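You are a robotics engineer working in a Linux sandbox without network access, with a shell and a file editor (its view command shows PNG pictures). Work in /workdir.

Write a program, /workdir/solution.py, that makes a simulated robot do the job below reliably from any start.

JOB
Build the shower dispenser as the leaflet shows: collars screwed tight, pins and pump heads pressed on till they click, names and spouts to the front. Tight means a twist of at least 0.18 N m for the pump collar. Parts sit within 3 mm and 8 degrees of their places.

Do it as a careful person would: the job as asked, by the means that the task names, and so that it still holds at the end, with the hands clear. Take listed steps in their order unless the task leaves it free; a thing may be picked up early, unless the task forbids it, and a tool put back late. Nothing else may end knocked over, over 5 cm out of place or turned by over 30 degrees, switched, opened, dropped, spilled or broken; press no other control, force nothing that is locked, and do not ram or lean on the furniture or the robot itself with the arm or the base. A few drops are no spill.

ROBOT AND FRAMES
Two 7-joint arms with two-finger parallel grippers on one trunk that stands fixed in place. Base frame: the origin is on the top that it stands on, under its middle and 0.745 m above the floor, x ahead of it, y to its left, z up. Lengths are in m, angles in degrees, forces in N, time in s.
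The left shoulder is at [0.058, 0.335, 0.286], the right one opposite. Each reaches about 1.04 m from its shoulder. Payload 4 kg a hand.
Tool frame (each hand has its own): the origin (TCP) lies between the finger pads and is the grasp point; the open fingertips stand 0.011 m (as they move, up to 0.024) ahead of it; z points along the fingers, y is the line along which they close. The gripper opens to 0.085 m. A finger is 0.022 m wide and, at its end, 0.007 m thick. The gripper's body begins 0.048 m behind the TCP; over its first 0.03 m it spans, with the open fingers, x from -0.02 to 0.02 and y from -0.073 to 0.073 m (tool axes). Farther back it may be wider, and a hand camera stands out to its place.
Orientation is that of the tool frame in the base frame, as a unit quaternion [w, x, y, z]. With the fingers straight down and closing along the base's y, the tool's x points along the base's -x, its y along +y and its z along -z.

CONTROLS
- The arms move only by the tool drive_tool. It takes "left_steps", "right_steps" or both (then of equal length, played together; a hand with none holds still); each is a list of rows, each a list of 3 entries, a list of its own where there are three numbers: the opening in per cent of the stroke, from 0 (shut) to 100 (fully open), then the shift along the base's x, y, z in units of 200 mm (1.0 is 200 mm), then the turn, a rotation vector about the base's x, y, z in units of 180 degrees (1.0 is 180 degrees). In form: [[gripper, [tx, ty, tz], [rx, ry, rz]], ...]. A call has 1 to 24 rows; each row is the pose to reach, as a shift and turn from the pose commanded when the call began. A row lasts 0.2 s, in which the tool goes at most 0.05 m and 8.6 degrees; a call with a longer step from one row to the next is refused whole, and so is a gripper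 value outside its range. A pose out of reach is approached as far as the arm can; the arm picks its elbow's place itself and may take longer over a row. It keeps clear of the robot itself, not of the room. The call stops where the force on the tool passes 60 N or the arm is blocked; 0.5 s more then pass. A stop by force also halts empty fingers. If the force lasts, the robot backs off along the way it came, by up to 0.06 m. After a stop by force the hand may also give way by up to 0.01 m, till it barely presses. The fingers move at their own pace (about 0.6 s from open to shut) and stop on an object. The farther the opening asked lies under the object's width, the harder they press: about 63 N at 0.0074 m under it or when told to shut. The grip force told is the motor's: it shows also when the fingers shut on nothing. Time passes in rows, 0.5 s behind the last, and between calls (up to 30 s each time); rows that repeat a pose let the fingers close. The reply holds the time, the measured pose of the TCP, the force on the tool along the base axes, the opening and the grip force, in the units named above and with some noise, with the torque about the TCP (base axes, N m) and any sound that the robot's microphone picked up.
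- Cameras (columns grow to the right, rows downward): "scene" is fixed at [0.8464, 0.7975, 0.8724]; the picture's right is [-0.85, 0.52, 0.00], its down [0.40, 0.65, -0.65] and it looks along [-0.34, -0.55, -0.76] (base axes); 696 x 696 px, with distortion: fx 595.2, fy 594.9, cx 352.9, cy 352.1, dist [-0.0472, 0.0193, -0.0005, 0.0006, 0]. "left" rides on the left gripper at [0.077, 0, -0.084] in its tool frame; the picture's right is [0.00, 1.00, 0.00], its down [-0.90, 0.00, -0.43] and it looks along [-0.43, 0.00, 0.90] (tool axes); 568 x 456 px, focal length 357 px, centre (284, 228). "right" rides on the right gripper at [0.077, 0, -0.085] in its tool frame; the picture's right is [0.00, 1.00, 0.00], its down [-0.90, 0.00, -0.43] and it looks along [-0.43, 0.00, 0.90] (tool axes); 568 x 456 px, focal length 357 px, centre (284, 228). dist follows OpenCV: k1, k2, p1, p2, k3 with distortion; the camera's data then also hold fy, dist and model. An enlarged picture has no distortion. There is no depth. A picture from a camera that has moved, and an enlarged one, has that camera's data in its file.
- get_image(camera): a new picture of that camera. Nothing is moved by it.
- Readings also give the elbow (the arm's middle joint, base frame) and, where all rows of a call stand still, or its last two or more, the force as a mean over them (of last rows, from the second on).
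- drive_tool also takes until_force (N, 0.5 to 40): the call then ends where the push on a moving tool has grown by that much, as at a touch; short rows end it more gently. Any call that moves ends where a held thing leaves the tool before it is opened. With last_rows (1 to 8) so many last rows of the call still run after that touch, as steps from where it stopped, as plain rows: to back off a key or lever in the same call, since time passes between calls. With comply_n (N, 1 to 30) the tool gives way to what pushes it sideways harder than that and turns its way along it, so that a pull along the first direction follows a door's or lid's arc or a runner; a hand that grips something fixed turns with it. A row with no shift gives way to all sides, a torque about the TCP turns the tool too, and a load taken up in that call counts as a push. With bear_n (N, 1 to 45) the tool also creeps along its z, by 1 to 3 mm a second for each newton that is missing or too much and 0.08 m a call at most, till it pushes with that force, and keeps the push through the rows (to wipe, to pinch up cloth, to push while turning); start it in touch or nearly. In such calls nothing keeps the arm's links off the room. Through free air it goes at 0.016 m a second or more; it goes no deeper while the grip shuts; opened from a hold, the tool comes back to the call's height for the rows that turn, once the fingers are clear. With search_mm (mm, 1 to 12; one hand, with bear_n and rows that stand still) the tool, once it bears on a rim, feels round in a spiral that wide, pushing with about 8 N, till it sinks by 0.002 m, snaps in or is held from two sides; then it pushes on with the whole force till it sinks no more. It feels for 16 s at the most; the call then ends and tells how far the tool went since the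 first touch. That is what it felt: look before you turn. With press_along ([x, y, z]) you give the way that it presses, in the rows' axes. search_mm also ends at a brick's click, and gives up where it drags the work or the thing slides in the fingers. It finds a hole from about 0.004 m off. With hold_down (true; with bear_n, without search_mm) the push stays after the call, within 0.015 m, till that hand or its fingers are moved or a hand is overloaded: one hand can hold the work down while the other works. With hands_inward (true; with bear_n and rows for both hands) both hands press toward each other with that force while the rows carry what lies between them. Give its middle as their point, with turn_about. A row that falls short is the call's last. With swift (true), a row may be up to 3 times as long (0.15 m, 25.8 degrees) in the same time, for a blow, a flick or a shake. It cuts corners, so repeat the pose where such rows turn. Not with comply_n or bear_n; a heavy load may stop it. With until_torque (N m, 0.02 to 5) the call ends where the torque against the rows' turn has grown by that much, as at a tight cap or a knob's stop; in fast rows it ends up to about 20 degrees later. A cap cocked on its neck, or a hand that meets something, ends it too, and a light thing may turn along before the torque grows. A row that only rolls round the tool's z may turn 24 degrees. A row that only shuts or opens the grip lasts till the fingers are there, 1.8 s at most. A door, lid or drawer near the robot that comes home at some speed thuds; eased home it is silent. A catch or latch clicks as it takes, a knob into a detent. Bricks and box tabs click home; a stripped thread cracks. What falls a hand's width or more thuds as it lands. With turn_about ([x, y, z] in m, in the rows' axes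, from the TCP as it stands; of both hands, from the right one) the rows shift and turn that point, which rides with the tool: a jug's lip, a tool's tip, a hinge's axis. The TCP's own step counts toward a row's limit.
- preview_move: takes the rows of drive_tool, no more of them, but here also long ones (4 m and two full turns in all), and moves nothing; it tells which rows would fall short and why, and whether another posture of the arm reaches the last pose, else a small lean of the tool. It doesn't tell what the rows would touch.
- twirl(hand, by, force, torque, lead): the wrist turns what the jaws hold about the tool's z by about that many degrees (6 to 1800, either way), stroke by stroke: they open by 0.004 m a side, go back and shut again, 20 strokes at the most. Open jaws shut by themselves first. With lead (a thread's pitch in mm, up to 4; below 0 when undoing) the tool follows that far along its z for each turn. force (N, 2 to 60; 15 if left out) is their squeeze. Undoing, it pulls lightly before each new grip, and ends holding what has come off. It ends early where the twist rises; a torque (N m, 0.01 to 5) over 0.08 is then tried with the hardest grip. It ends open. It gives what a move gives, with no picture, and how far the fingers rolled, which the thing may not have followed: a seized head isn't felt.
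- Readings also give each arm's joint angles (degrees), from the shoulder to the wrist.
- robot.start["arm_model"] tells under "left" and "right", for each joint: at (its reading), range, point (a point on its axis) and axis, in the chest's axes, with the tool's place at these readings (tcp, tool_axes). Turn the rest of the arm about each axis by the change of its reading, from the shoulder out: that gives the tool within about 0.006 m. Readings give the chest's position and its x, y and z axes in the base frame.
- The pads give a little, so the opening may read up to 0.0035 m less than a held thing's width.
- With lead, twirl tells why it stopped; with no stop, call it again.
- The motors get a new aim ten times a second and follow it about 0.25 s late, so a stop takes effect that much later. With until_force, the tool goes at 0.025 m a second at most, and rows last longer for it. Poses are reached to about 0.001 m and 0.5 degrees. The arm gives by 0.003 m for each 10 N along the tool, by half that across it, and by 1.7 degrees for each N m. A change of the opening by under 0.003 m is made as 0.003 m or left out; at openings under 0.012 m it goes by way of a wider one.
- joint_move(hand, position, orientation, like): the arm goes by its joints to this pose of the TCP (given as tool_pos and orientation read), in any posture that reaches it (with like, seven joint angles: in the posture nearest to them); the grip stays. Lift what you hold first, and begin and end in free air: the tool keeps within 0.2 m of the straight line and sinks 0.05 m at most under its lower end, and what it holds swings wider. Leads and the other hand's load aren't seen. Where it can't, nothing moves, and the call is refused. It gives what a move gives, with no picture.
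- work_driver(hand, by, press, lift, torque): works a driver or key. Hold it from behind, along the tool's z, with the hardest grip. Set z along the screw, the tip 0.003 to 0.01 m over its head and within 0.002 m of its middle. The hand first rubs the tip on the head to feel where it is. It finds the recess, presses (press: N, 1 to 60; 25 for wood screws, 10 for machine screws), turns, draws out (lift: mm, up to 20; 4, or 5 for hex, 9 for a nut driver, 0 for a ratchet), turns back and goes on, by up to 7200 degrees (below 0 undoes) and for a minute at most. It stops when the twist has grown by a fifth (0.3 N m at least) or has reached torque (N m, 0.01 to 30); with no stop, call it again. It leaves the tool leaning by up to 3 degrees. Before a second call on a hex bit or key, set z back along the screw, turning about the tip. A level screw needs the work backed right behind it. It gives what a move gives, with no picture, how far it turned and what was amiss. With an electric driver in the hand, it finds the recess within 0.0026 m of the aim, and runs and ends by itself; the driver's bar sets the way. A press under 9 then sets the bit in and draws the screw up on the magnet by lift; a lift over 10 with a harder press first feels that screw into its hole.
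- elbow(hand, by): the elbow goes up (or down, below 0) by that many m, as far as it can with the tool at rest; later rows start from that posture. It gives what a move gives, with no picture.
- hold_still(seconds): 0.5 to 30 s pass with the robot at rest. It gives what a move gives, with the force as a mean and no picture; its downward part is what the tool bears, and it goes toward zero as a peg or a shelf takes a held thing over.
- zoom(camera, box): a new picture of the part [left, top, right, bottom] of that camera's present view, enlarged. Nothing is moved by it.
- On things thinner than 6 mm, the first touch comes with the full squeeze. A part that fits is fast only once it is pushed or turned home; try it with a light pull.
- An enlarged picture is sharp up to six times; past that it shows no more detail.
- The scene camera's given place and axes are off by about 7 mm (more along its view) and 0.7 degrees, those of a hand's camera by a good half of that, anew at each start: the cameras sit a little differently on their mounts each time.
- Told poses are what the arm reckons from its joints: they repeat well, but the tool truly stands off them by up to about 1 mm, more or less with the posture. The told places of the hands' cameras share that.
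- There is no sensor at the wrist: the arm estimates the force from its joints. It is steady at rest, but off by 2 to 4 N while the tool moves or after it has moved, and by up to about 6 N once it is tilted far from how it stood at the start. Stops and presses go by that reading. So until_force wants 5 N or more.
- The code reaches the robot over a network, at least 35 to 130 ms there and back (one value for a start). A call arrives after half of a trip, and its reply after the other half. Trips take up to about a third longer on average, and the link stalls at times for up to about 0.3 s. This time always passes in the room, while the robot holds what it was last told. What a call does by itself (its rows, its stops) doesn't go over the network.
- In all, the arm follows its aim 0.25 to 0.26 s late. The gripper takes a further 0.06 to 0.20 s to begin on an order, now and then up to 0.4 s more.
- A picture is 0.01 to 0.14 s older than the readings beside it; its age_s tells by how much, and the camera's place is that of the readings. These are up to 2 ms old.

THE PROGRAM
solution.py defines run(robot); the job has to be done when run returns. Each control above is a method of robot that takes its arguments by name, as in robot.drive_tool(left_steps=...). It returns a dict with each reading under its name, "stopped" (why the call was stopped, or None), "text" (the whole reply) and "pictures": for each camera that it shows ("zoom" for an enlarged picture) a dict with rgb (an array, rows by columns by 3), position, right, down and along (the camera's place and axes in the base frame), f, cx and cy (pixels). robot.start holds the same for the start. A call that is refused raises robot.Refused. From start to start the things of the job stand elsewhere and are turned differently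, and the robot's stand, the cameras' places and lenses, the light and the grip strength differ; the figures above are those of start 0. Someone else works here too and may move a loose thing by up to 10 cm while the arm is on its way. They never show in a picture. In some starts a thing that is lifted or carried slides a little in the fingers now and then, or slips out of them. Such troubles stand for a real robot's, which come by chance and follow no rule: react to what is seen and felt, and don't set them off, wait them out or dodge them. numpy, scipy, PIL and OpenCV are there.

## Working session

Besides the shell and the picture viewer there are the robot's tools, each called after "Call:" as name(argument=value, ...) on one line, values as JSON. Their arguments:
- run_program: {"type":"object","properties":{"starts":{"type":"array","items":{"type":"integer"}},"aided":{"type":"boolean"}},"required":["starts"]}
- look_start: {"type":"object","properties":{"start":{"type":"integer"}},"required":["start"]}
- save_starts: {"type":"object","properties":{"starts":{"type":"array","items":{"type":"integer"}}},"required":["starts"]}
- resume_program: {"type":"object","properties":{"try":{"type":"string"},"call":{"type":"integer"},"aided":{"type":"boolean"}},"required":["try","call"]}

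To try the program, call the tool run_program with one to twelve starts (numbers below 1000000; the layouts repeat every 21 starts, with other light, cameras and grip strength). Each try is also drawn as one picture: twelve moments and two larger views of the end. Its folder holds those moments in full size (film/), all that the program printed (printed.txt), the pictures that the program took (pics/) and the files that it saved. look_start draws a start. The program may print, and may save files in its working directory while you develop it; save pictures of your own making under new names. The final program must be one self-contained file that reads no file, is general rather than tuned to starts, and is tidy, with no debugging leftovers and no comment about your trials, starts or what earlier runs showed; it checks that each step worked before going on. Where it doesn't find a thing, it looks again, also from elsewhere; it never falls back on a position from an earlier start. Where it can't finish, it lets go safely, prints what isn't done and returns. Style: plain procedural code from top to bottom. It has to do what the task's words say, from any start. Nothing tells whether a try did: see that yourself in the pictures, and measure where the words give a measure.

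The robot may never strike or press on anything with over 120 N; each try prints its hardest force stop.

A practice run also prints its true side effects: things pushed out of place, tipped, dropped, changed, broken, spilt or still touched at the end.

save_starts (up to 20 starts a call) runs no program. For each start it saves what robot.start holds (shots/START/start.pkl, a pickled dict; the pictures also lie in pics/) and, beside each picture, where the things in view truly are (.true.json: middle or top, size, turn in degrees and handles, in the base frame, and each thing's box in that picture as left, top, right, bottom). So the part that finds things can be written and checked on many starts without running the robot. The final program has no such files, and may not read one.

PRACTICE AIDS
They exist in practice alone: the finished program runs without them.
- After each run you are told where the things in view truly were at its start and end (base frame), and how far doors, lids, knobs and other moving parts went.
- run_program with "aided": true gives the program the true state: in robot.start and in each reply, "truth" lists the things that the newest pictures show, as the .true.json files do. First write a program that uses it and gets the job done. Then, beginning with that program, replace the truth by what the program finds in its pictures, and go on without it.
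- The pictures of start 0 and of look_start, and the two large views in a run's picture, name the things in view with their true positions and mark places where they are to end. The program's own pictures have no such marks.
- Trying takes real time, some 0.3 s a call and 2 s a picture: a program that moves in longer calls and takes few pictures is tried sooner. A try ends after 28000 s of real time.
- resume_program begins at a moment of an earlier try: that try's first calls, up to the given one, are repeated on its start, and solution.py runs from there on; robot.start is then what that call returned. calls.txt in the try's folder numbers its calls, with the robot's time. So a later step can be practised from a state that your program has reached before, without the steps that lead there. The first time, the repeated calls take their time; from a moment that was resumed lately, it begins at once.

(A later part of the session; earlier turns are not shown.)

```bash
cd /workdir && cat dev/p0_head.py dev/p1_geom.py dev/p2_parts.py
```

```text
"""Builds the shower dispenser as its leaflet shows. Lengths are in mm and angles in degrees."""
import itertools
import re

import cv2
import numpy as np
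from scipy.spatial.transform import Rotation

# ---------------------------------------------------------------- frames

def unit(v):
    v = np.asarray(v, float)
    return v / np.maximum(np.linalg.norm(v, axis=-1, keepdims=True), 1e-12)


def frame(p=(0, 0, 0), rot=None):
    T = np.eye(4)
    T[:3, 3] = p
    if rot is not None:
        T[:3, :3] = rot
    return T


def shift(x, y, z):
    return frame((x, y, z))


def turn(axis, degrees):
    axis = np.eye(3)['xyz'.index(axis)] if isinstance(axis, str) else unit(axis)
    return frame(rot=cv2.Rodrigues(axis * np.radians(degrees))[0])


def inverse(T):
    return frame(-T[:3, :3].T @ T[:3, 3], T[:3, :3].T)


def apply(T, points):
    return np.asarray(points, float) @ T[:3, :3].T + T[:3, 3]


def rotvec(rot):
    return Rotation.from_matrix(rot[:3, :3]).as_rotvec()


def angle(a, b):
    return float(np.degrees(np.arccos(np.clip(unit(a) @ unit(b), -1, 1))))


def heading(v):
    return float(np.degrees(np.arctan2(v[1], v[0])))


def wrap(degrees):
    return (degrees + 180) % 360 - 180


def nudge(T, twist):
    """Shift T and turn it about its own origin; both are given in the outer frame."""
    return frame(T[:3, 3] + twist[:3], cv2.Rodrigues(np.asarray(twist[3:6], float))[0] @ T[:3, :3])


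def between(A, B, share):
    return nudge(A, share * np.r_[B[:3, 3] - A[:3, 3], rotvec(B[:3, :3] @ A[:3, :3].T)])


def raised(T, height):
    return shift(0, 0, height) @ T


def gap(A, B):
    """Distance in mm and angle in degrees between two frames."""
    return float(np.linalg.norm(A[:3, 3] - B[:3, 3])), float(np.degrees(np.linalg.norm(rotvec(A[:3, :3] @ B[:3, :3].T))))


# ---------------------------------------------------------------- solids

def box(x0, x1, y0, y1, z0, z1, fillet=0.0, cut=False, edges=True):
    lo, hi = np.minimum([x0, y0, z0], [x1, y1, z1]), np.maximum([x0, y0, z0], [x1, y1, z1])
    return dict(round=False, lo=lo.astype(float), hi=hi.astype(float), fillet=fillet, cut=cut, edges=edges)


def rod(r, z0, z1, x=0.0, y=0.0, fillet=0.0, cut=False, edges=True):
    return dict(box(x - r, x + r, y - r, y + r, z0, z1, fillet, cut, edges), round=True)


def bounds(solids):
    whole = [s for s in solids if not s['cut']]
    return dict(whole[0], round=False, fillet=0.0, lo=np.min([s['lo'] for s in whole], 0), hi=np.max([s['hi'] for s in whole], 0))


def corners(solid, margin=0.0):
    return np.array(list(itertools.product(*zip(solid['lo'] - margin, solid['hi'] + margin))))


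def depth_in(solid, points):
    """How deep the points lie in a solid (below zero: outside)."""
    half = (solid['hi'] - solid['lo']) / 2
    d = np.abs(points - (solid['hi'] + solid['lo']) / 2)
    if solid['round']:
        q = np.stack([np.hypot(d[..., 0], d[..., 1]) - half[0], d[..., 2] - half[2]], -1)
    else:
        q = d - half
    return -np.linalg.norm(np.maximum(q, 0), axis=-1) - np.minimum(q.max(-1), 0)


def filled(solids, points):
    inside = np.zeros(len(points), bool)
    for s in solids:
        hit = depth_in(s, points) > 0
        inside = inside & ~hit if s['cut'] else inside | hit
    return inside


def ray_span(solid, origin, rays, margin):
    """Where the rays origin + t * ray enter and leave a solid that is shrunk by margin."""
    lo, hi = solid['lo'] + margin, solid['hi'] - margin
    safe = np.where(np.abs(rays) < 1e-9, 1e-9, rays)
    a, b = (lo - origin) / safe, (hi - origin) / safe
    near, far = np.minimum(a, b), np.maximum(a, b)
    if not solid['round']:
        return near.max(1), far.min(1)
    o, d = origin[:2] - (lo[:2] + hi[:2]) / 2, safe[:, :2]
    dd, od = (d * d).sum(1), d @ o
    root = od ** 2 - dd * (o @ o - ((hi[0] - lo[0]) / 2) ** 2)
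    reach = np.sqrt(np.maximum(root, 0))
    enter, leave = np.maximum((-od - reach) / dd, near[:, 2]), np.minimum((-od + reach) / dd, far[:, 2])
    return enter, np.where(root > 0, leave, enter - 1)


def hidden(solids, eye, points, margin=0.25):
    """Which points the solids hide from the eye; all in the solids' frame."""
    rays = points - eye
    cuts = [ray_span(s, eye, rays, -abs(margin)) for s in solids if s['cut']]
    out = np.zeros(len(points), bool)
    for s in solids:
        if not s['cut']:
            enter, leave = ray_span(s, eye, rays, margin + (0.42 * s['fillet'] if margin > 0 else 0))
            leave = np.minimum(leave, 1)
            for a, b in cuts + cuts[::-1]:
                enter = np.where((a <= enter) & (b > enter), b, enter)
            out |= (enter < leave) & (leave > 0)
    return out


def shape(solids, step=2.0, keep=None):
    """Solids with samples of their edges: place, tangent, the normals of both faces, and radius."""
    rows, eye = [], np.eye(3)

    def add(points, tangent, n1, n2, radius, side=0):
        columns = [np.broadcast_to(v, points.shape) for v in (points, tangent, n1, n2)]
        rows.append(np.column_stack(columns + [np.full(len(points), radius), np.full(len(points), side)]))

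    def spread(a, b):
        n = max(int((b - a) / step + 0.37), 1)
        return a + (b - a) * (np.arange(n) + 0.5) / n

    for s in solids:
        if not s['edges']:
            continue
        middle, half, f = (s['lo'] + s['hi']) / 2, (s['hi'] - s['lo']) / 2, s['fillet']
        sign = -1 if s['cut'] else 1
        if s['round']:
            phi = np.linspace(0, 2 * np.pi, max(int(6.3 * half[0] / step + 0.37), 16), endpoint=False)
            out = np.column_stack([np.cos(phi), np.sin(phi), 0 * phi])
            for end in (-1, 1):
                add(middle + out * (half[0] - f) + eye[2] * end * (half[2] - f), np.cross(eye[2], out), out * sign, eye[2] * end, f)
                if not s['cut']:
                    add(middle + np.outer(spread(f - half[2], half[2] - f), eye[2]), eye[2], eye[0], eye[1], half[0], end)
            continue
        for k in range(3):
            i, j = (k + 1) % 3, (k + 2) % 3
            for a in (-1, 1):
                for b in (-1, 1):
                    corner = middle + eye[i] * a * (half[i] - f) + eye[j] * b * (half[j] - f)
                    flip = [sign if axis != 2 else 1 for axis in (i, j)]
                    add(corner + np.outer(spread(f - half[k], half[k] - f), eye[k]), eye[k], eye[i] * a * flip[0], eye[j] * b * flip[1], f)
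    rows = np.vstack(rows)
    P, n1, n2, radius, side = rows[:, :3], rows[:, 6:9], rows[:, 9:12], rows[:, 12:13], rows[:, 13]
    corner = P + radius * (n1 + n2)
    quarters = [filled(solids, corner + 0.2 * (a * n1 + b * n2)) for a, b in ((-1, -1), (-1, 1), (1, -1), (1, 1))]
    real = (side != 0) | (quarters[0] & ~quarters[1] & ~quarters[2] & ~quarters[3])
    if keep is not None:
        real &= keep(P)
    rows = rows[real]
    lo, hi = bounds(solids)['lo'], bounds(solids)['hi']
    return dict(solids=solids, P=rows[:, :3], T=rows[:, 3:6], n1=rows[:, 6:9], n2=rows[:, 9:12], radius=rows[:, 12], side=rows[:, 13],
                own=np.ones(len(rows), bool), lo=lo, hi=hi, core=(lo + hi) / 2)


def skin(solids, step):
    """Points all over the faces of the solids."""
    points = []
    for s in solids:
        if not s['cut']:
            half = (s['hi'] - s['lo']) / 2
            u = np.stack(np.meshgrid(*[np.linspace(-1, 1, int(2 * h / step) + 2) for h in half]), -1).reshape(-1, 3)
            u = u[np.abs(u).max(1) == 1]
            if s['round']:
                u[:, :2] = unit(u[:, :2]) * np.abs(u[:, :2]).max(1, keepdims=True)
            points.append(s['lo'] + half * (1 + u))
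    return np.vstack(points)
# ---------------------------------------------------------------- the kit
# The work frame lies on the mat under the middle pocket: x points to the dispenser's front, y along its bar.

MAT_TOP = 12.0
POCKETS = {'green': -62.0, 'orange': 0.0, 'blue': 62.0}
SIDES = (-1, 1)
DOWN = turn('y', 180)

MAT = shape([box(-75, 215, -385, 385, -MAT_TOP, 0)], 12)
BASE = shape(
    [box(-28.8, 85.7, -111.8, 111.8, 0, 5.6), box(34.9, 86, -95, 95, 5.6, 11), box(37.6, 83.5, -91.2, 91.2, 5.6, 11, cut=True),
     box(23, 27, -111.8, 111.8, 5.6, 33.8), box(-28.8, -23, -111.8, 111.8, 5.6, 51.7)]
    + [s for k in SIDES for s in (box(-23, 23, k * 85, k * 111.8, 5.6, 69.5), rod(9.8, 69.5, 88.8, 0, k * 100), box(-23, 23, k * 23, k * 39, 5.6, 33.6),
                                  rod(4.4, 87.6, 88.8, 0, k * 100, cut=True), rod(3.4, 86, 87.6, 0, k * 100, cut=True))]
    + [s for k in SIDES for y in POCKETS.values() for s in (box(27, 35.8, y + k * 22.8, y + k * 25.9, 5.6, 25.8),
                                                            box(33.2, 35.8, y + k * 19.8, y + k * 22.8, 5.6, 25.8))])
STOPS = [box(x, x + 26, k * 96, k * 121, 0, 8) for x in (-38, 69) for k in SIDES] + [box(-28.8, 85.7, -111.8, 111.8, -12, 5.6)]
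LEAFLET = shape([box(-5, 0, -210, 210, 0, 297)]
                + [box(-1, 0, y + 1, y + 100, z + 1, z + 86, cut=True) for y in (-202, -101, 0, 101) for z in (8, 95, 182)], 8)
LEANING = turn('y', -30)
TRUNK = [rod(55, 0, 100), box(-130, 45, -35, 35, 50, 105), rod(28, 100, 1200, -20)]


def rest(pose, holder=(), by_holder=False):
    """A way for a part to lie: its pose over the surface, the wooden holder under it in the part's frame, and whether that is the plainer to see."""
    return dict(pose=pose, holder=list(holder), by_holder=by_holder)


def kind(solids, core, turns, rests, grips, step, keep=None, **facts):
    """core is a point in the part's bulk; turns tells how many turns about z leave it the same, 0 for a round part.

    A grip is a point between the pads, the heading of the closing line, the width, and how far the fingertips reach past the point.
    Among the facts: entry is how far over its place the part begins to be guided, drop how far over it it may be let go,
    and lean how far the tool may lean as it puts the part in; a part that clicks or is screwed stops at rests_at till then.
    """
    body = shape(solids, step, keep)
    for way in rests:
        way['body'] = both = shape(solids + [s for s in way['holder'] if s['edges']], step, keep)
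        if way['by_holder']:
            both['own'] = np.max([depth_in(s, both['P']) for s in solids], 0) <= -0.05
        else:
            both.update(core=np.array(core, float), own=np.max([depth_in(s, both['P']) for s in solids], 0) > -0.05)
    return dict({'squeeze': 8, 'rests_at': 0, 'clicks': False, **facts}, body=body, core=np.array(core, float), turns=turns, rests=rests, grips=grips)


def lying(height, tilt=90, axis='y'):
    return rest(shift(0, 0, height) @ turn(axis, tilt))


UPRIGHT = np.eye(4)
ALL_ROUND = range(0, 180, 30)
LABEL_ROWS = [19, 21, 23]
PIN_TUBE = [rod(6.5, -23, 0)]
KINDS = dict(
    trough=kind([box(-22, 22, -90, 90, 0, 3)]
                + [s for k in SIDES for s in (box(k * 19, k * 22, -90, 90, 3, 16), box(-19, 19, k * 87, k * 90, 3, 16))],
                (0, 0, 8), 2, [rest(UPRIGHT), lying(16, 180), lying(22)],
                [((k * 20.5, y, 12), 90, 3, 4) for y in (12, -12, 35, -35, 60, -60) for k in SIDES], 3, entry=6, drop=3, lean=16),
    grid=kind([box(-18, 18, -86, 86, 15, 21)] + [box(k * 15, k * 18, -86, 86, 0, 15) for k in SIDES]
              + [box(-15, 15, k * y - 2.8, k * y + 2.8, 15, 21, cut=True) for y in (23.3, 70, 79.3) for k in SIDES],
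              (0, 0, 15), 2, [rest(UPRIGHT), lying(21, 180), lying(18)],
              [((0, y, 16), 90, 36, 4) for y in (0, 20, -20, 42, -42, 62, -62)], 3, entry=13, drop=9, lean=16),
    plate=kind([box(-2.5, 2.5, -22, 22, 0, 30, 0.8)], (0, 0, 18), 1,
               [rest(UPRIGHT, [box(i * 2.9, i * 8, k * 11, k * 19, 0, 9, 0.6) for i in SIDES for k in SIDES]), lying(2.5), rest(UPRIGHT)],
               [((0, 0, 25), 90, 5, 4), ((0, 0, 24), 0, 44, 4)], 1.2, entry=22, drop=8, lean=76),
    bottle=kind([box(-22, 22, -22, 22, 0, 82, 2.5), rod(11, 82, 103.2), rod(7.5, 102, 103.2, cut=True)], (0, 0, 45), 4, [rest(UPRIGHT), lying(22)],
                [((0, 0, z), yaw, 44, 12) for z in (68, 52) for yaw in (0, 90)], 2, lambda P: (np.hypot(P[:, 0], P[:, 1]) > 14) | (P[:, 2] > 88),
                entry=64, drop=3, lean=46, squeeze=5),
    bar=kind([box(-17.9, 17.9, -111.9, 111.9, 0, 5.9)] + [rod(13.4, 4.9, 5.9, 0, y, cut=True) for y in POCKETS.values()]
             + [rod(4.5, 4.9, 5.9, 0, k * 100, cut=True) for k in SIDES], (0, 0, 3), 2,
             [rest(shift(0, 0, 10), [box(i * 10, i * 23, k * 70, k * 95, -10, 3, edges=False) for i in SIDES for k in SIDES]), rest(UPRIGHT)],
             [((0, y, 3), 90, 36, 3.5) for y in (0, 31, -31)], 2.5, entry=22, drop=4, lean=16),
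    pin=kind([rod(7.5, 0, 11), rod(6, 11, 12.5), rod(3, -20, 0, fillet=1)], (0, 0, 6), 0,
             [rest(shift(0, 0, 23), PIN_TUBE), lying(7.5), lying(12.5, 180)],
             [((0, 0, 6), yaw, 15, 4.5) for yaw in ALL_ROUND], 1, entry=21, drop=10, lean=61, rests_at=7, clicks=True),
    pump=kind([rod(10.5, 0, 1.3), rod(6, 1.3, 20, fillet=0.8), rod(3.5, 20, 31, fillet=1), rod(7, -29, 0), rod(2.5, -96, -29)], (0, 0, 10), 0,
              [rest(shift(0, 0, 98), [rod(11.1, -98, 0)], True), lying(10.5, 85.2)],
              [((0, 0, 12), yaw, 12, 8) for yaw in ALL_ROUND], 1.5, entry=96, drop=12, lean=61),
    collar=kind([rod(14.5, 0, 19), rod(13.3, 19, 20), rod(6.4, 17, 20, cut=True)], (0, 0, 12), 0, [rest(UPRIGHT), lying(20, 180), lying(14.5)],
                [((0, 0, 11), yaw, 29, 7) for yaw in ALL_ROUND], 1.2, entry=46, drop=10, lean=61, rests_at=7),
    head=kind([rod(12, 0, 10), rod(13, 10, 18.3, fillet=2.5), box(0, 50, -3.4, 3.4, 12.3, 16.8, 1)], (0, 0, 11), 1,
              [rest(UPRIGHT), lying(18.3, 180), lying(13, 90, 'x'), lying(13, -90, 'x')],
              [((0, 0, 11), yaw, 26, 7) for yaw in (0, 30, -30)], 1.2, entry=11, drop=8, lean=61, rests_at=7, clicks=True),
    tube=kind([rod(6.5, 0, 23), rod(3.6, 21, 23, cut=True)], (0, 0, 12), 0, [rest(UPRIGHT)], [], 1))


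def new_part(name, kind_name, colour, place=None, onto=None):
    return dict(KINDS[kind_name], name=name, kind=kind_name, colour=colour, place=place, onto=onto,
                pose=None, rest=None, holder=None, grip=None, fast=False, done=False, failed=set())


def kit():
    """The parts in the leaflet's order, each with its place in the work frame and the part that it goes onto."""
    trough = new_part('drip trough', 'trough', 'white', shift(60.4, 0, 6))
    parts = [trough, new_part('drip grid', 'grid', 'black', shift(60.4, 0, 9), trough)]
    parts += [new_part(c + ' name plate', 'plate', c, shift(30.05, y, 12)) for c, y in POCKETS.items()]
    row = [new_part(c + ' bottle', 'bottle', c, shift(0, y, 6)) for c, y in POCKETS.items()]
    parts += row + [new_part('locking bar', 'bar', 'black', shift(0, 0, 89))]
    parts += [new_part(name + ' pin', 'pin', 'red', shift(0, y, 95)) for name, y in (('first', -100), ('second', 100))]
    for name, colour, z in (('pump', 'white', 111.3), ('collar', 'chrome', 95), ('head', 'black', 132)):
        layer = [new_part('%s of the %s bottle' % (name, c), name, colour, shift(0, POCKETS[c], z), onto) for c, onto in zip(POCKETS, row)]
        parts, row = parts + layer, layer if name == 'pump' else row
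    return parts


# ---------------------------------------------------------------- the gripper

MOUNT = frame((76.75, 0, -85), Rotation.from_euler('zyx', [90, -25.5, 0], degrees=True).as_matrix())
STROKE = 85.0


def fingertip(opening):
    """How far the fingertips stand ahead of the tool point."""
    return float(np.sqrt(57.15 ** 2 - (opening / 2 - 6) ** 2) - 33.1)


def fingers(opening):
    g, tip = opening / 2, fingertip(opening)
    return [s for k in SIDES for s in (
        box(-11, 11, k * g, k * (g + 6.7), tip - 37.5, tip), box(-7.5, 7.5, k * (g + 6.7), k * (g + 12.7), tip - 38, tip - 7),
        box(-19.5, 19.5, k * g, k * (g + 14), tip - 58, tip - 38), box(-14, 14, k * (g + 14), k * (g + 31), tip - 60, tip - 40),
        box(-19.5, 19.5, 0, k * max(g + 31, 62), -100, max(tip - 58, -48)))]


HAND = [rod(39, -170, -98), box(-55, -30, -14, 14, -122, -83), box(35, 99, -14, 14, -122, -83), box(35, 79, -47, 47, -168, -139)]


def pads(opening):
    """The finger pads without their rounded corners and their hidden backs."""
    g, tip = opening / 2 + 0.05, fingertip(opening)
    return shape([box(-11, 11, k * g, k * (g + 6.6), tip - 37.5, tip) for k in SIDES], 1.0,
                 lambda P: ~((P[:, 2] > tip - 4) & (np.abs(P[:, 0]) > 7)) & ~((np.abs(P[:, 1]) > g + 2) & (P[:, 0] < 10) & (P[:, 2] < tip - 1)))
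```

```bash
cd /workdir && cat dev/p3_fit.py dev/p3b_search.py
```

```text
# ---------------------------------------------------------------- fitting shapes to pictures

EYES = {}


def as_view(picture, name):
    u, _, vt = np.linalg.svd(np.column_stack([picture['right'], picture['down'], picture['along']]))
    rgb = np.asarray(picture['rgb'])
    return dict(name=name, told=frame(np.array(picture['position']) * 1000, u @ vt), f=picture['f'],
                centre=np.array([picture['cx'], picture['cy']]) - 0.5, rgb=rgb,
                soft=cv2.GaussianBlur(np.sqrt(rgb.astype(np.float32) + 12) * 20, (0, 0), 0.8), blockers=[], like={}, mat=np.zeros((0, 2)))


def camera(view):
    return view['told'] @ EYES.get(view['name'], np.eye(4))


def project(view, points):
    c = apply(inverse(camera(view)), points)
    return c[..., :2] / np.maximum(c[..., 2:], 1e-3) * view['f'] + view['centre']


def on_level(view, pixels, z):
    """Where the rays through these pixels meet the level z."""
    C = camera(view)
    flat = (np.asarray(pixels, float) - view['centre']) / view['f']
    rays = np.concatenate([flat, np.ones_like(flat[..., :1])], -1) @ C[:3, :3].T
    return C[:3, 3] + rays * (z - C[2, 3]) / np.minimum(rays[..., 2:], -1e-3)


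def in_picture(view, pixels, border=2):
    h, w = view['rgb'].shape[:2]
    return (pixels[..., 0] > border) & (pixels[..., 0] < w - 1 - border) & (pixels[..., 1] > border) & (pixels[..., 1] < h - 1 - border)


def sample(image, pixels):
    flat = pixels.reshape(-1, 2).astype(np.float32)
    flat = np.vstack([flat, np.zeros((-len(flat) % 1000, 2), np.float32)]).reshape(-1, 1000, 2)
    values = cv2.remap(image, flat, None, cv2.INTER_LINEAR, borderMode=cv2.BORDER_REPLICATE)
    return values.reshape((-1,) + image.shape[2:])[:pixels[..., 0].size].reshape(pixels.shape[:-1] + image.shape[2:])


def covered(view, points, others=(), margin=0.25):
    """Which points the fingers or the other shapes hide in this view."""
    eye, out = camera(view)[:3, 3], np.zeros(len(points), bool)
    for solids, T in list(view['blockers']) + list(others):
        back = inverse(T)
        origin, local = apply(back, eye), apply(back, points)
        near = hidden([bounds(solids)], origin, local, min(margin, 0))
        if near.any():
            out[near] |= hidden(solids, origin, local[near], margin)
    return out


def seen_edges(body, eye, every=1):
    """The edge samples that a shape turns to the eye: points, tangents, outward ways and outline flags, in its own frame."""
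    P, tangent, n1, n2, radius, side = (body[k][::every] for k in ('P', 'T', 'n1', 'n2', 'radius', 'side'))
    toward = unit(eye - P)
    across = unit(np.cross(tangent, toward))
    face1, face2 = (n1 * toward).sum(1) > 0, (n2 * toward).sum(1) > 0
    outline = (face1 != face2) | (side != 0)
    across *= np.where(side != 0, side, np.sign((across * (n1 + n2)).sum(1)) + 0.0)[:, None]
    ok = (outline | (face1 & face2 & (radius < 0.9))) & (np.abs((tangent * toward).sum(1)) < 0.97)
    points = P + radius[:, None] * np.where(outline[:, None], across, unit(n1 + n2))
    ok[ok] = ~hidden(body['solids'], eye, points[ok])
    return points[ok], tangent[ok], across[ok], (outline & body['own'][::every])[ok], np.flatnonzero(ok)


def edge_points(view, body, T, others=()):
    """The visible edge samples of a shape at pose T: points, pixels, outward picture normals and outline flags."""
    local, tangent, across, outline, index = seen_edges(body, apply(inverse(T), camera(view)[:3, 3]))
    X = apply(T, local)
    pixels = project(view, X)
    ok = in_picture(view, pixels, 3)
    ok[ok] = ~covered(view, X[ok], others)
    X, pixels = X[ok], pixels[ok]
    along = project(view, X + 0.1 * tangent[ok] @ T[:3, :3].T) - pixels
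    normal = unit(np.column_stack([-along[:, 1], along[:, 0]]))
    outward = ((project(view, X + 0.1 * across[ok] @ T[:3, :3].T) - pixels) * normal).sum(1)
    return X, pixels, normal * np.where(outward < 0, -1, 1)[:, None], outline[ok], index[ok]


def find_edges(view, pixels, normal, reach):
    """Offset along each normal of the likeliest edge within reach pixels, and its strength."""
    steps = np.arange(-int(reach) - 3, int(reach) + 4)
    along = np.column_stack([-normal[:, 1], normal[:, 0]])
    line = pixels[:, None] + steps[:, None] * normal[:, None]
    profile = sum(sample(view['soft'], line + k * along[:, None]) for k in (-1.5, 0, 1.5)) / 3
    slope = np.linalg.norm(profile[:, 2:] - profile[:, :-2], axis=2) / 2
    left, middle, right = slope[:, :-2], slope[:, 1:-1], slope[:, 2:]
    offset = steps[2:-2] + 0.5 * (left - right) / np.minimum(left - 2 * middle + right, -1e-6)
    worth = np.where((middle > left) & (middle >= right), middle ** 0.7 * np.exp(-np.minimum((offset / reach) ** 2, 20)), 0)
    best, rows = worth.argmax(1), np.arange(len(pixels))
    found = worth[rows, best] > 0
    return np.where(found, offset[rows, best], 0), np.where(found, middle[rows, best], 0)


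def edge_rows(view, body, T, reach, others=()):
    """For each visible edge sample: its point, the way that it would move, how far (mm), and a weight."""
    X, pixels, normal, _, index = edge_points(view, body, T, others)
    if len(X) == 0:
        return X, X, np.zeros(0), np.zeros(0), index
    C = camera(view)
    local = apply(inverse(C), X)
    scale = view['f'] / local[:, 2]
    reach = max(reach * np.median(scale), 1.2)
    offset, strength = find_edges(view, pixels, normal, reach)
    way = np.column_stack([normal, -(normal * local[:, :2]).sum(1) / local[:, 2]]) @ C[:3, :3].T
    weight = np.clip((strength - 1.5) / 6, 0, 1) / (1 + (offset / (0.4 * reach)) ** 2) ** 2
    return X, way, offset / scale, weight, index


def fit(pairs, T, spread=(5, 5, 5, 5, 5, 5), reaches=(3, 2, 1.2, 0.7, 0.4, 0.3), others=(), axes=None, prior=None):
    """Move shapes together till their edges lie on the edges in the views that they are paired with.

    spread tells how far it may be from prior along and about the given axes (mm, degrees).
    Gives the pose, the share of its visible edges that were found, and their number.
    """
    prior = T if prior is None else prior
    basis = np.kron(np.eye(2), np.eye(3) if axes is None else axes[:3, :3])
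    sigma = np.maximum(np.r_[spread[:3], np.radians(spread[3:])], 1e-6)
    share, count = 0.0, 0
    for reach in reaches:
        X, way, error, weight, _ = (np.concatenate(c) for c in zip(*[edge_rows(v, body, T, reach, others) for v, body in pairs]))
        count = len(X)
        if count < 8:
            return T, 0.0, count
        J = np.column_stack([way, np.cross(X - T[:3, 3], way)]) @ basis
        off = np.r_[T[:3, 3] - prior[:3, 3], rotvec(T[:3, :3] @ prior[:3, :3].T)] @ basis
        w = weight / (0.35 + 0.5 * reach) ** 2
        step = np.linalg.solve(J.T @ (J * w[:, None]) + np.diag(sigma ** -2), J.T @ (w * error) - off / sigma ** 2)
        T = nudge(T, basis @ step)
        share = float(np.mean(np.minimum(weight * 2.5, 1)))
    return T, share, count


def lattice(*steps):
    return np.array(list(itertools.product(*steps)), float)


def fair_shares(normal):
    """Weights under which the few edge samples that run one way count nearly as much as the many that run another."""
    return 1 / (((normal @ normal.T) ** 8).sum(1) + 0.1 * len(normal))


def scan(view, body, T, shifts, slack, others=()):
    """How well a shape's edges lie within slack mm of the view's edges, for each of many shifts from T."""
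    X, _, normal, _, _ = edge_points(view, body, T, others)
    if len(X) < 10:
        return np.zeros(len(shifts))
    X, normal = X[::len(X) // 200 + 1], normal[::len(X) // 200 + 1]
    reach = round(max(slack * view['f'] / np.median(np.linalg.norm(X - camera(view)[:3, 3], axis=1)), 1))
    if reach not in view['like']:
        view['like'][reach] = cv2.GaussianBlur(view['soft'], (0, 0), reach / 2)
    image, at = view['like'][reach], project(view, X + shifts[:, None])
    across, along = (np.linalg.norm(sample(image, at + reach * way) - sample(image, at - reach * way), axis=2)
                     for way in (normal, normal[:, ::-1] * [-1, 1]))
    lift = np.maximum(across - along - 2, 0)
    return np.average(lift / (lift + 12), 1, fair_shares(normal))


def align(view, body, T, step, yaws=(0,), others=()):
    """The best of the poses that lie up to six steps aside from T and are turned by one of yaws."""
    core, shifts = apply(T, body['core']), step * lattice(range(-6, 7), range(-6, 7), [0])
    turned = [shift(*core) @ turn('z', yaw) @ shift(*-core) @ T for yaw in yaws]
    scores = np.array([scan(view, body, U, shifts, step, others) for U in turned])
    row, column = np.unravel_index(scores.argmax(), scores.shape)
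    return shift(*shifts[column]) @ turned[row]
# ---------------------------------------------------------------- searching pictures

def ramp(value, low, high):
    return np.clip((value - low) / (high - low), 0, 1)


def likeness(view, colour):
    """For each pixel, how much it looks like the colour, from 0 to 1."""
    if colour not in view['like']:
        R, G, B = np.log(cv2.GaussianBlur(view['rgb'].astype(np.float32), (0, 0), 0.7) + 6).transpose(2, 0, 1)
        light, tint = (R + G + B) / 3, cv2.GaussianBlur(G - (R + B) / 2, (0, 0), 1)
        plain = 1 - ramp(np.maximum(np.abs(R - B - 0.1), 2 * np.abs(tint)), 0.35, 0.55)
        mat_light, mat_tint = np.median(light), 0.09
        if len(view['mat']) > 60:
            lights, tints = sample(light, view['mat']), sample(tint, view['mat'])
            mat_tint = np.clip(np.percentile(tints, 60), 0.03, 0.15)
            mat_light = np.percentile(lights[np.argsort(np.abs(tints - mat_tint))[:len(tints) // 3]], 65)
        grey = plain * ramp(mat_tint - tint, 0.03, 0.065)
        view['like'][colour] = dict(
            green=lambda: ramp(np.minimum(G - R, G - B), 0.14, 0.32),
            blue=lambda: ramp(np.minimum(B - R - 0.1, B - G + 0.05), 0.1, 0.3),
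            orange=lambda: ramp(np.minimum(R - G, G - B), 0.13, 0.3),
            wood=lambda: ramp(np.minimum(R - G + 0.05, G - B), 0.14, 0.26),
            red=lambda: ramp(np.minimum(R + B - 2 * G, R - G - 0.1), 0.15, 0.4),
            black=lambda: np.maximum(plain * ramp(mat_light - light, 0.35, 0.7), grey * ramp(mat_light - light, -0.25, -0.05)),
            white=lambda: np.maximum(ramp(mat_tint - tint, 0.03, 0.065) * ramp(light - mat_light, -0.2, 0.05), ramp(light - mat_light, 0.25, 0.45)),
            mat=lambda: plain * ramp(cv2.GaussianBlur(tint, (0, 0), 2) - np.median(tint), 0.02, 0.05),
            chrome=lambda: np.maximum(ramp(mat_tint - tint, 0.03, 0.065), ramp(light - mat_light, 0.25, 0.45)), paper=lambda: plain)[colour]().astype(np.float32)
    return view['like'][colour]


OUTLINED = ('green', 'blue', 'orange', 'wood', 'red', 'black', 'mat')


def evidence(view, colour, pixels):
    """Maps over a grid of pixels: for 16 outward ways of an outline, then for 8 ways of an inner edge."""
    spacing = np.linalg.norm(np.diff(pixels[len(pixels) // 2], axis=0), axis=1)[len(pixels) // 2]
    h, w = view['rgb'].shape[:2]
    lo = np.clip(pixels.reshape(-1, 2).min(0).astype(int) - 8, 0, [w - 2, h - 2])
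    hi = np.clip(pixels.reshape(-1, 2).max(0).astype(int) + 8, lo + 2, [w, h])
    crop = np.dstack([view['soft'][lo[1]:hi[1], lo[0]:hi[0]], likeness(view, colour)[lo[1]:hi[1], lo[0]:hi[0]]])
    flat = sample(cv2.GaussianBlur(crop, (0, 0), float(np.clip(0.4 * spacing, 0.1, 8))), pixels - lo)
    gx, gy = (cv2.Sobel(flat, cv2.CV_32F, 1 - k, k, scale=1 / 8) for k in (0, 1))
    xx, xy, yy = ((a[..., :3] * b[..., :3]).sum(2) for a, b in ((gx, gx), (gx, gy), (gy, gy)))
    maps = np.zeros((24,) + xx.shape, np.float32)
    for k in range(8):
        c, s = float(np.cos(k * np.pi / 8)), float(np.sin(k * np.pi / 8))
        power = np.maximum(c * c * xx + 2 * c * s * xy + s * s * yy, 0)
        edge = ramp(np.sqrt(power) - 1.3 * np.sqrt(np.maximum(xx + yy - power, 0)), 1, 9)
        maps[16 + k] = maps[k] = maps[8 + k] = edge
        if colour in OUTLINED:
            fall = -3.5 * (c * gx[..., 3] + s * gy[..., 3])
            maps[k], maps[8 + k] = (0.5 * edge + 0.5 * np.clip(sign * fall, 0, 1) for sign in (1, -1))
    maps = np.array([0.6 * cv2.blur(cv2.dilate(m, np.ones((3, 3))), (3, 3)) + 0.4 * m for m in maps])
    maps[:, ~in_picture(view, pixels)] = 0.15
    return maps


def search(view, body, colour, pose, yaws, centre, radius, others=(), fineness=55):
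    """The best place within radius of centre for a shape that lies as in pose and is turned by one of yaws: (score, pose)."""
    eye, middle = camera(view)[:3, 3], apply(pose, body['core'])
    size = float(np.linalg.norm(body['hi'] - body['lo']))
    step = max(size / fineness, 1.0, radius / 40)
    n = int((radius * 1.2 + 1.3 * np.linalg.norm(body['P'] - body['core'], axis=1).max()) / step) + 3
    x, y = np.meshgrid(centre[0] + step * np.arange(-n, n + 1), centre[1] + step * np.arange(-n, n + 1))
    places = np.stack([x, y, np.full(x.shape, middle[2])], -1)
    pixels = project(view, places)
    aside, spread = np.maximum(np.abs(x - centre[0]), np.abs(y - centre[1])), max(int(0.08 * size / step), 4)
    like = (sample(likeness(view, colour), pixels) > 0.6) & in_picture(view, pixels) & (aside <= radius + spread * step)
    if like.any():
        like[like] = ~covered(view, places[like] + [0, 0, 3], others, -2)
    free = (cv2.dilate(like.astype(np.uint8), np.ones((2 * spread + 1,) * 2)) > 0) & (aside <= radius)
    for solids, T in others if free.any() else ():
        local = apply(inverse(T), places[free])
        if depth_in(bounds(solids), local).max(initial=0) > 0:
            free[free] = ~filled(solids, local)
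    if not free.any():
        return 0.0, None
    maps = evidence(view, colour, pixels)
    offsets = ((places[free, :2] - centre[:2]) / step).astype(np.float32)
    best = 0.0, None
    for yaw in yaws:
        T = shift(centre[0], centre[1], 0) @ turn('z', yaw) @ shift(-middle[0], -middle[1], 0) @ pose
        local, tangent, across, outline, _ = seen_edges(body, apply(inverse(T), eye), len(body['P']) // 260 + 1)
        X = apply(T, np.stack([local, local + 0.1 * tangent, local + 0.1 * across]))
        stretch = (eye[2] - middle[2]) / np.maximum(eye[2] - X[..., 2:], 1)
        at, ahead, beside = eye[:2] + stretch * (X[..., :2] - eye[:2])
        normal = (ahead - at)[:, ::-1] * [-1, 1]
        normal *= np.sign(((beside - at) * normal).sum(1))[:, None]
        way = np.round(np.arctan2(normal[:, 1], normal[:, 0]) * 8 / np.pi).astype(np.int32) % 16
        cells = ((at - centre[:2]) / step + n + 0.5).astype(np.float32)[:, :, None] + stretch[0].astype(np.float32)[:, :, None] * offsets.T
        cells = np.clip(cells, 0, 2 * n).astype(np.int32)
        index = (np.where(outline, way, 16 + way % 8)[:, None] * (2 * n + 1) + cells[:, 1]) * (2 * n + 1) + cells[:, 0]
        weight = np.where(outline, 1.0, 0.6).astype(np.float32)
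        score = weight @ maps.take(index) / max(weight.sum(), 1)
        if score.max() > best[0]:
            best = float(score.max()), shift(*offsets[score.argmax()] * step, 0) @ T
    return best


def agreement(view, body, colour, T, others=()):
    """How well a shape at T agrees with a view, from 0 to 1, and what share of its edges the view shows."""
    X, pixels, normal, outline, _ = edge_points(view, body, T, others)
    eye = camera(view)[:3, 3]
    shown = len(X) / max(len(seen_edges(body, apply(inverse(T), eye))[0]), 1)
    if len(X) < 10:
        return 0.0, shown
    scale = view['f'] / np.median(np.linalg.norm(X - eye, axis=1))
    along = normal[:, ::-1] * [-1, 1]

    def slope(at, way):
        return np.linalg.norm(sum(sample(view['soft'], at + way + k * along) - sample(view['soft'], at - way + k * along) for k in (-1, 1)), axis=1) / 4

    slack = max(0.4 * scale, 0.7)
    spots = [pixels + k * slack * normal for k in (-1, -0.5, 0, 0.5, 1)]
    edge = ramp(np.max([slope(at, normal) - 1.3 * slope(at, along) for at in spots], 0), 1, 5)
    score = np.average(edge, weights=np.where(outline, 1, 0.5) * fair_shares(normal))
    if colour in OUTLINED and outline.any():
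        inside, outside = (sample(likeness(view, colour), pixels[outline] + k * max(1.2 * scale, 1.8) * normal[outline]).mean() for k in SIDES)
        score *= ramp(inside, 0.05, 0.45) * (1 - 0.4 * ramp(outside - inside, -0.2, 0))
    return float(score), shown
```

```bash
cd /workdir && cat dev/p4_arm.py dev/p5_move.py
```

```text
# ---------------------------------------------------------------- the arms

HANDS = ('left', 'right')
SWIVELS = np.arange(-60, 61, 12)
STATE = {}
ARMS = {}


def command(name, **arguments):
    reply = getattr(STATE['robot'], name)(**arguments)
    STATE['clicks'] += 'snap' in str(reply.get('heard')) or 'click' in str(reply.get('heard'))
    if 'time_s' in reply:
        STATE.update(reply=reply, steady=name == 'hold_still')
    return reply


def tool(hand):
    w, x, y, z = STATE['reply'][hand + '_orientation']
    return frame(np.array(STATE['reply'][hand + '_tool_pos']) * 1000, Rotation.from_quat([x, y, z, w]).as_matrix())


def joints(hand):
    return np.array(STATE['reply'][hand + '_joint angles'], float)


def width(hand):
    return STATE['reply'][hand + '_gripper_width'] * 1000


def forward(hand, q):
    """Tool frames, joint points and joint axes for rows of joint angles."""
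    arm, q = ARMS[hand], np.atleast_2d(q)
    R, p = np.tile(np.eye(3), (len(q), 1, 1)), np.zeros((len(q), 3))
    points, axes = [], []
    for point, axis, change in zip(arm['point'], arm['axis'], np.radians(q - arm['at']).T):
        points.append(R @ point + p)
        axes.append(R @ axis)
        K = np.cross(np.eye(3), axis)
        R = R @ (np.eye(3) + np.sin(change)[:, None, None] * K + (1 - np.cos(change))[:, None, None] * (K @ K))
        p = points[-1] - R @ point
    T = np.tile(np.eye(4), (len(q), 1, 1))
    T[:, :3, :3], T[:, :3, 3] = R, p
    return T @ arm['tool'], np.stack(points, 1), np.stack(axes, 1)


def read_arms(start):
    """Take over the arms' models, and the lengths and senses that they have when stretched upright."""
    chest = frame(np.array(start['chest position']) * 1000, np.array(start['chest axes']).T)
    for hand in HANDS:
        model = start['arm_model'][hand]
        rot = Rotation.from_matrix(np.array(model['tool_axes']).T).as_matrix()
        arm = ARMS[hand] = dict(at=np.array(model['at']), range=np.array(model['range']), axis=unit(np.array(model['axis']) @ chest[:3, :3].T),
                                point=apply(chest, np.array(model['point']) * 1000), tool=chest @ frame(np.array(model['tcp']) * 1000, rot))
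        T, points, axes = (a[0] for a in forward(hand, np.zeros(7)))
        arm.update(shoulder=np.r_[points[0, :2], points[1, 2]], lengths=np.diff([points[1, 2], points[3, 2], points[5, 2], T[2, 3]]),
                   sense=np.sign(axes[np.arange(7), [2, 1, 2, 1, 2, 1, 2]]), upright=T[:3, :3], aim=tool(hand), opening=STROKE)


def settle(hand, q, T, rounds=3):
    """The joint angles nearest to the rows of q that put the tool at T."""
    for _ in range(rounds):
        now, points, axes = forward(hand, q)
        spin = Rotation.from_matrix(T[:3, :3] @ now[:, :3, :3].transpose(0, 2, 1)).as_rotvec()
        error = np.concatenate([T[:3, 3] - now[:, :3, 3], spin * 300], 1)
        J = np.concatenate([np.cross(axes, now[:, None, :3, 3] - points), axes * 300], 2)
        q = q + np.degrees(J @ np.linalg.solve(J.transpose(0, 2, 1) @ J + 25 * np.eye(6), error[..., None]))[..., 0]
    return q


def room(hand, q):
    """How far the nearest joint is from its limit."""
    limits = ARMS[hand]['range']
    return np.minimum(q - limits[:, 0], limits[:, 1] - q).min(-1)


def zyz(R):
    first = np.arctan2(R[:, 1, 2], R[:, 0, 2])
    middle = np.arccos(np.clip(R[:, 2, 2], -1, 1))
    both = np.arctan2(R[:, 1, 0] - R[:, 0, 1], R[:, 0, 0] + R[:, 1, 1])
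    angles = np.degrees(np.column_stack([first, middle, both - first]))
    return angles, angles * [1, -1, 1] + [180, 0, 180]


def postures(hand, T):
    """Elbow-up joint angles that reach T, with a cost for each, the cheapest first."""
    arm = ARMS[hand]
    upper, lower, last = arm['lengths']
    reach = T[:3, 3] - last * T[:3, 2] - arm['shoulder']
    far, along = np.linalg.norm(reach), unit(reach)
    if not upper - lower + 50 < far < upper + lower - 8:
        return np.zeros((0, 7)), np.zeros(0)
    side = unit(np.cross([0, 0, 1], along))
    swivel = np.radians(SWIVELS)[:, None]
    out = np.cos(swivel) * np.cross(along, side) + np.sin(swivel) * side
    lift = np.arccos((upper ** 2 + far ** 2 - lower ** 2) / (2 * upper * far))
    bend = 180 - np.degrees(np.arccos((upper ** 2 + lower ** 2 - far ** 2) / (2 * upper * lower)))
    z, y = np.cos(lift) * along + np.sin(lift) * out, np.cross(out, along)
    R = np.stack([np.cross(y, z), y, z], 2)
    wrists = zyz((R @ turn('y', bend)[:3, :3]).transpose(0, 2, 1) @ T[:3, :3] @ arm['upright'].T)
    q = np.vstack([np.column_stack([s, np.full(len(s), bend), w]) for s in zyz(R) for w in wrists])
    q, swivel = wrap(q * arm['sense']), np.tile(SWIVELS, 4)
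    ok = (room(hand, q) > 0) & (np.abs(q[:, 2]) < 110)
    if not ok.any():
        return np.zeros((0, 7)), np.zeros(0)
    q, swivel = settle(hand, q[ok], T), swivel[ok]
    spare = room(hand, q)
    cost = (swivel / 40) ** 2 + (np.maximum(35 - spare, 0) / 18) ** 2 + (np.maximum(25 - np.abs(q[:, 5]), 0) / 12) ** 2 + (q[:, 4] / 150) ** 2
    order = [i for i in np.argsort(cost) if spare[i] > 4]
    return q[order], cost[order]


# ---------------------------------------------------------------- what stands where

FIXED = {}
PARTS = []
CLOUDS = {}
TABLE = [box(-1500, 1500, -1500, 1500, -100, 0)], np.eye(4)


def standing(*skip):
    """Solids and poses of all that is known to stand on the table, but for the given parts and their holders."""
    rest_of_kit = [p for p in PARTS if not any(p is s for s in skip)]
    return (list(FIXED.values()) + [(p['body']['solids'], p['pose']) for p in rest_of_kit if p['pose'] is not None]
            + [p['holder'] for p in rest_of_kit if p['holder']])


def support(point):
    """The height of the mat or the table under a point."""
    if 'mat' in FIXED and depth_in(MAT['solids'][0], apply(inverse(FIXED['mat'][1]), point) * [1, 1, 0] - [0, 0, 1]) > 0:
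        return MAT_TOP
    return 0.0


def arm_points(hand, q):
    """Points along the upper arm, the forearm and the wrist for rows of joint angles."""
    T, points, _ = forward(hand, q)
    knots = [points[:, 1], points[:, 3], points[:, 5], T[:, :3, 3] - 200 * T[:, :3, 2]]
    spans = (np.linspace(0.35, 1, 7), np.linspace(0.1, 1, 8), np.linspace(0.3, 1, 3))
    return np.concatenate([a + k * (b - a) for a, b, span in zip(knots, knots[1:], spans) for k in span])


def arm_solids(hand):
    links = [box(x - 45, x + 45, y - 45, y + 45, z - 45, z + 45) for x, y, z in arm_points(hand, joints(hand))]
    return [(links, np.eye(4)), (HAND + fingers(width(hand)), tool(hand))]


def robot_feet():
    return [(TRUNK, np.eye(4))] + [([rod(48, 0, 330, *arm['shoulder'][:2])], np.eye(4)) for arm in ARMS.values()]


def surroundings(part=None):
    """All that a hand has to keep clear of while it holds or grips the part, but for the other arm."""
    return standing(part) + ([part['holder']] if part and part['holder'] else []) + [TABLE] + robot_feet()


def obstacles(hand, part=None):
    return surroundings(part) + arm_solids(HANDS[hand == 'left'])


def hand_cloud(opening):
    """Points on the gripper in the tool frame, each with the room that it needs."""
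    key = round(opening * 2) / 2
    if key not in CLOUDS:
        solids = fingers(key)
        tips = [s for s in solids if s['hi'][2] > fingertip(key) - 10]
        groups = (skin(tips, 3.5), 0), (skin([s for s in solids if s['hi'][2] < fingertip(key) - 10], 8), 2), (skin(HAND, 12), 6)
        CLOUDS[key] = np.vstack([np.column_stack([points, np.full(len(points), need)]) for points, need in groups])
    return CLOUDS[key]


def clearance(cloud, world, enough=25.0):
    """The least room between points, each with its need, and the solids of the world; enough at the most."""
    least, low, high = enough, (cloud[:, :3] - cloud[:, 3:]).min(0), (cloud[:, :3] + cloud[:, 3:]).max(0)
    for solids, T in world:
        hull = bounds(solids)
        reach = apply(T, corners(hull))
        if (reach.min(0) > high + least).any() or (reach.max(0) < low - least).any():
            continue
        near = cloud[cloud[:, 2] - cloud[:, 3] < reach[:, 2].max() + least]
        local = apply(inverse(T), near[:, :3])
        close = -depth_in(hull, local) - near[:, 3] < least
        if close.any():
            least = min(least, *((-depth_in(s, local[close]) - near[close, 3]).min() for s in solids if not s['cut']))
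    return float(least)


def part_cloud(part, step=6):
    points = skin(part['body']['solids'], step)
    return np.column_stack([points, np.zeros(len(points))])


def placed(cloud, poses):
    return np.vstack([np.column_stack([apply(T, cloud[:, :3]), cloud[:, 3]]) for T in poses])


def arm_cloud(hand, q):
    points = arm_points(hand, q)
    return np.column_stack([points, np.full(len(points), 60)])


# ---------------------------------------------------------------- moving

def drive(hand, poses, **options):
    """Lead the tool through the poses, one a row. Gives why it was stopped, or None."""
    arm = ARMS[hand]
    for first in range(0, len(poses), 24):
        aim, chunk = arm['aim'], poses[first:first + 24]
        rows = [[float(np.clip(arm['opening'] / STROKE * 100, 0, 100)), ((T[:3, 3] - aim[:3, 3]) / 200).tolist(),
                 (rotvec(T[:3, :3] @ aim[:3, :3].T) / np.pi).tolist()] for T in chunk]
        stopped = command('drive_tool', **{hand + '_steps': rows}, **options)['stopped']
        arm['aim'] = tool(hand) if stopped else chunk[-1]
        if stopped:
            return stopped
    return None


def glide(hand, T, pace=35.0, **options):
    """Go straight to T, by pace mm a row."""
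    start = ARMS[hand]['aim']
    far, turned = gap(start, T)
    count = int(max(far / pace, turned / 7)) + 1
    return drive(hand, [between(start, T, (k + 1) / count) for k in range(count)], **options)


def set_opening(hand, opening):
    ARMS[hand]['opening'] = float(np.clip(opening, 0, STROKE))
    drive(hand, [ARMS[hand]['aim']])


def swing(hand, q, halvings=2):
    """Go by the joints to the posture q, in halves where the whole way is refused. Gives why it was stopped, or None."""
    T = forward(hand, q)[0][0]
    x, y, z, w = Rotation.from_matrix(T[:3, :3]).as_quat()
    try:
        stopped = command('joint_move', hand=hand, position=(T[:3, 3] / 1000).tolist(), orientation=[w, x, y, z], like=q.tolist())['stopped']
    except STATE['robot'].Refused:
        if not halvings:
            return 'refused'
        return swing(hand, (q + joints(hand)) / 2, halvings - 1) or swing(hand, q, halvings - 1)
    ARMS[hand]['aim'] = tool(hand) if stopped else T
    return stopped


def lifted(hand, q, level):
    """The posture like q with the tool at the level, drawn in toward the shoulder as far as its reach asks."""
    arm, T = ARMS[hand], forward(hand, q)[0][0]
    if level < T[2, 3] + 1:
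        return q
    goal = raised(T, level - T[2, 3])
    wrist = goal[:3, 3] - arm['lengths'][2] * goal[:3, 2] - arm['shoulder']
    spare = np.sqrt(max((arm['lengths'][:2].sum() - 10) ** 2 - wrist[2] ** 2, 0)) - np.linalg.norm(wrist[:2])
    goal[:2, 3] += min(spare, 0) * unit(wrist[:2])
    for share in (0.33, 0.67, 1):
        q = settle(hand, np.atleast_2d(q), between(T, goal, share), 2)[0]
    return q


def way_room(hand, a, b, cloud, world):
    """The least room on the way by the joints from posture a to posture b."""
    path = a + np.linspace(0, 1, int(np.abs(b - a).max() / 3) + 4)[:, None] * (b - a)
    if room(hand, path).min() < 1:
        return -100.0
    least = clearance(arm_cloud(hand, path), world)
    return least if least < 0 else min(least, clearance(placed(cloud, forward(hand, path)[0]), world))


def travel(hand, T, part=None):
    """Bring the tool to T over all that is known, with the part that it holds. Tells whether it got there."""
    world, here, start = obstacles(hand, part), tool(hand), joints(hand)
    cloud = hand_cloud(width(hand))[::3]
    if part:
        cloud = np.vstack([cloud, placed(part_cloud(part, 8), [part['grip']])])
    far, turned = gap(here, T)
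    if far < 90 and turned < 25:
        end = settle(hand, start[None], T)[0]
        if room(hand, end) > 8 and way_room(hand, start, end, cloud, world) > (2 if far < 25 else 6):
            return not glide(hand, T)
    options, costs = postures(hand, T)
    options = options[np.argsort(costs + np.abs(options - start).max(1) / 150)]
    options = [q for q in options[:12] if clearance(arm_cloud(hand, q), world) > 0][:4]
    best, route = 2.0, None
    for level, end in itertools.product((0, 110, 145) * bool(part) + (180, 220, 270, 330, 400, 480), options):
        a, b = lifted(hand, start, level), lifted(hand, end, level)
        least = way_room(hand, a, b, cloud, world)
        if least > best and min(way_room(hand, start, a, cloud, world), way_room(hand, b, end, cloud, world)) > -6:
            best, route = least, (a, b)
            if least > 16:
                break
    if route is None:
        return False
    if route[0] is not start and glide(hand, forward(hand, route[0])[0][0]):
        return False
    if swing(hand, route[1]):
        return False
    return not (gap(ARMS[hand]['aim'], T)[0] > 0.5 and glide(hand, T))


def park(hand):
    """Take an arm up and aside, out of the other arm's way and of the scene camera's view."""
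    shoulder = ARMS[hand]['shoulder']
    T = shift(shoulder[0], shoulder[1], 430) @ turn('z', 70 * np.sign(shoulder[1])) @ shift(340, 0, 0) @ turn('z', 180) @ DOWN
    return gap(tool(hand), T)[0] < 5 or travel(hand, T)
```

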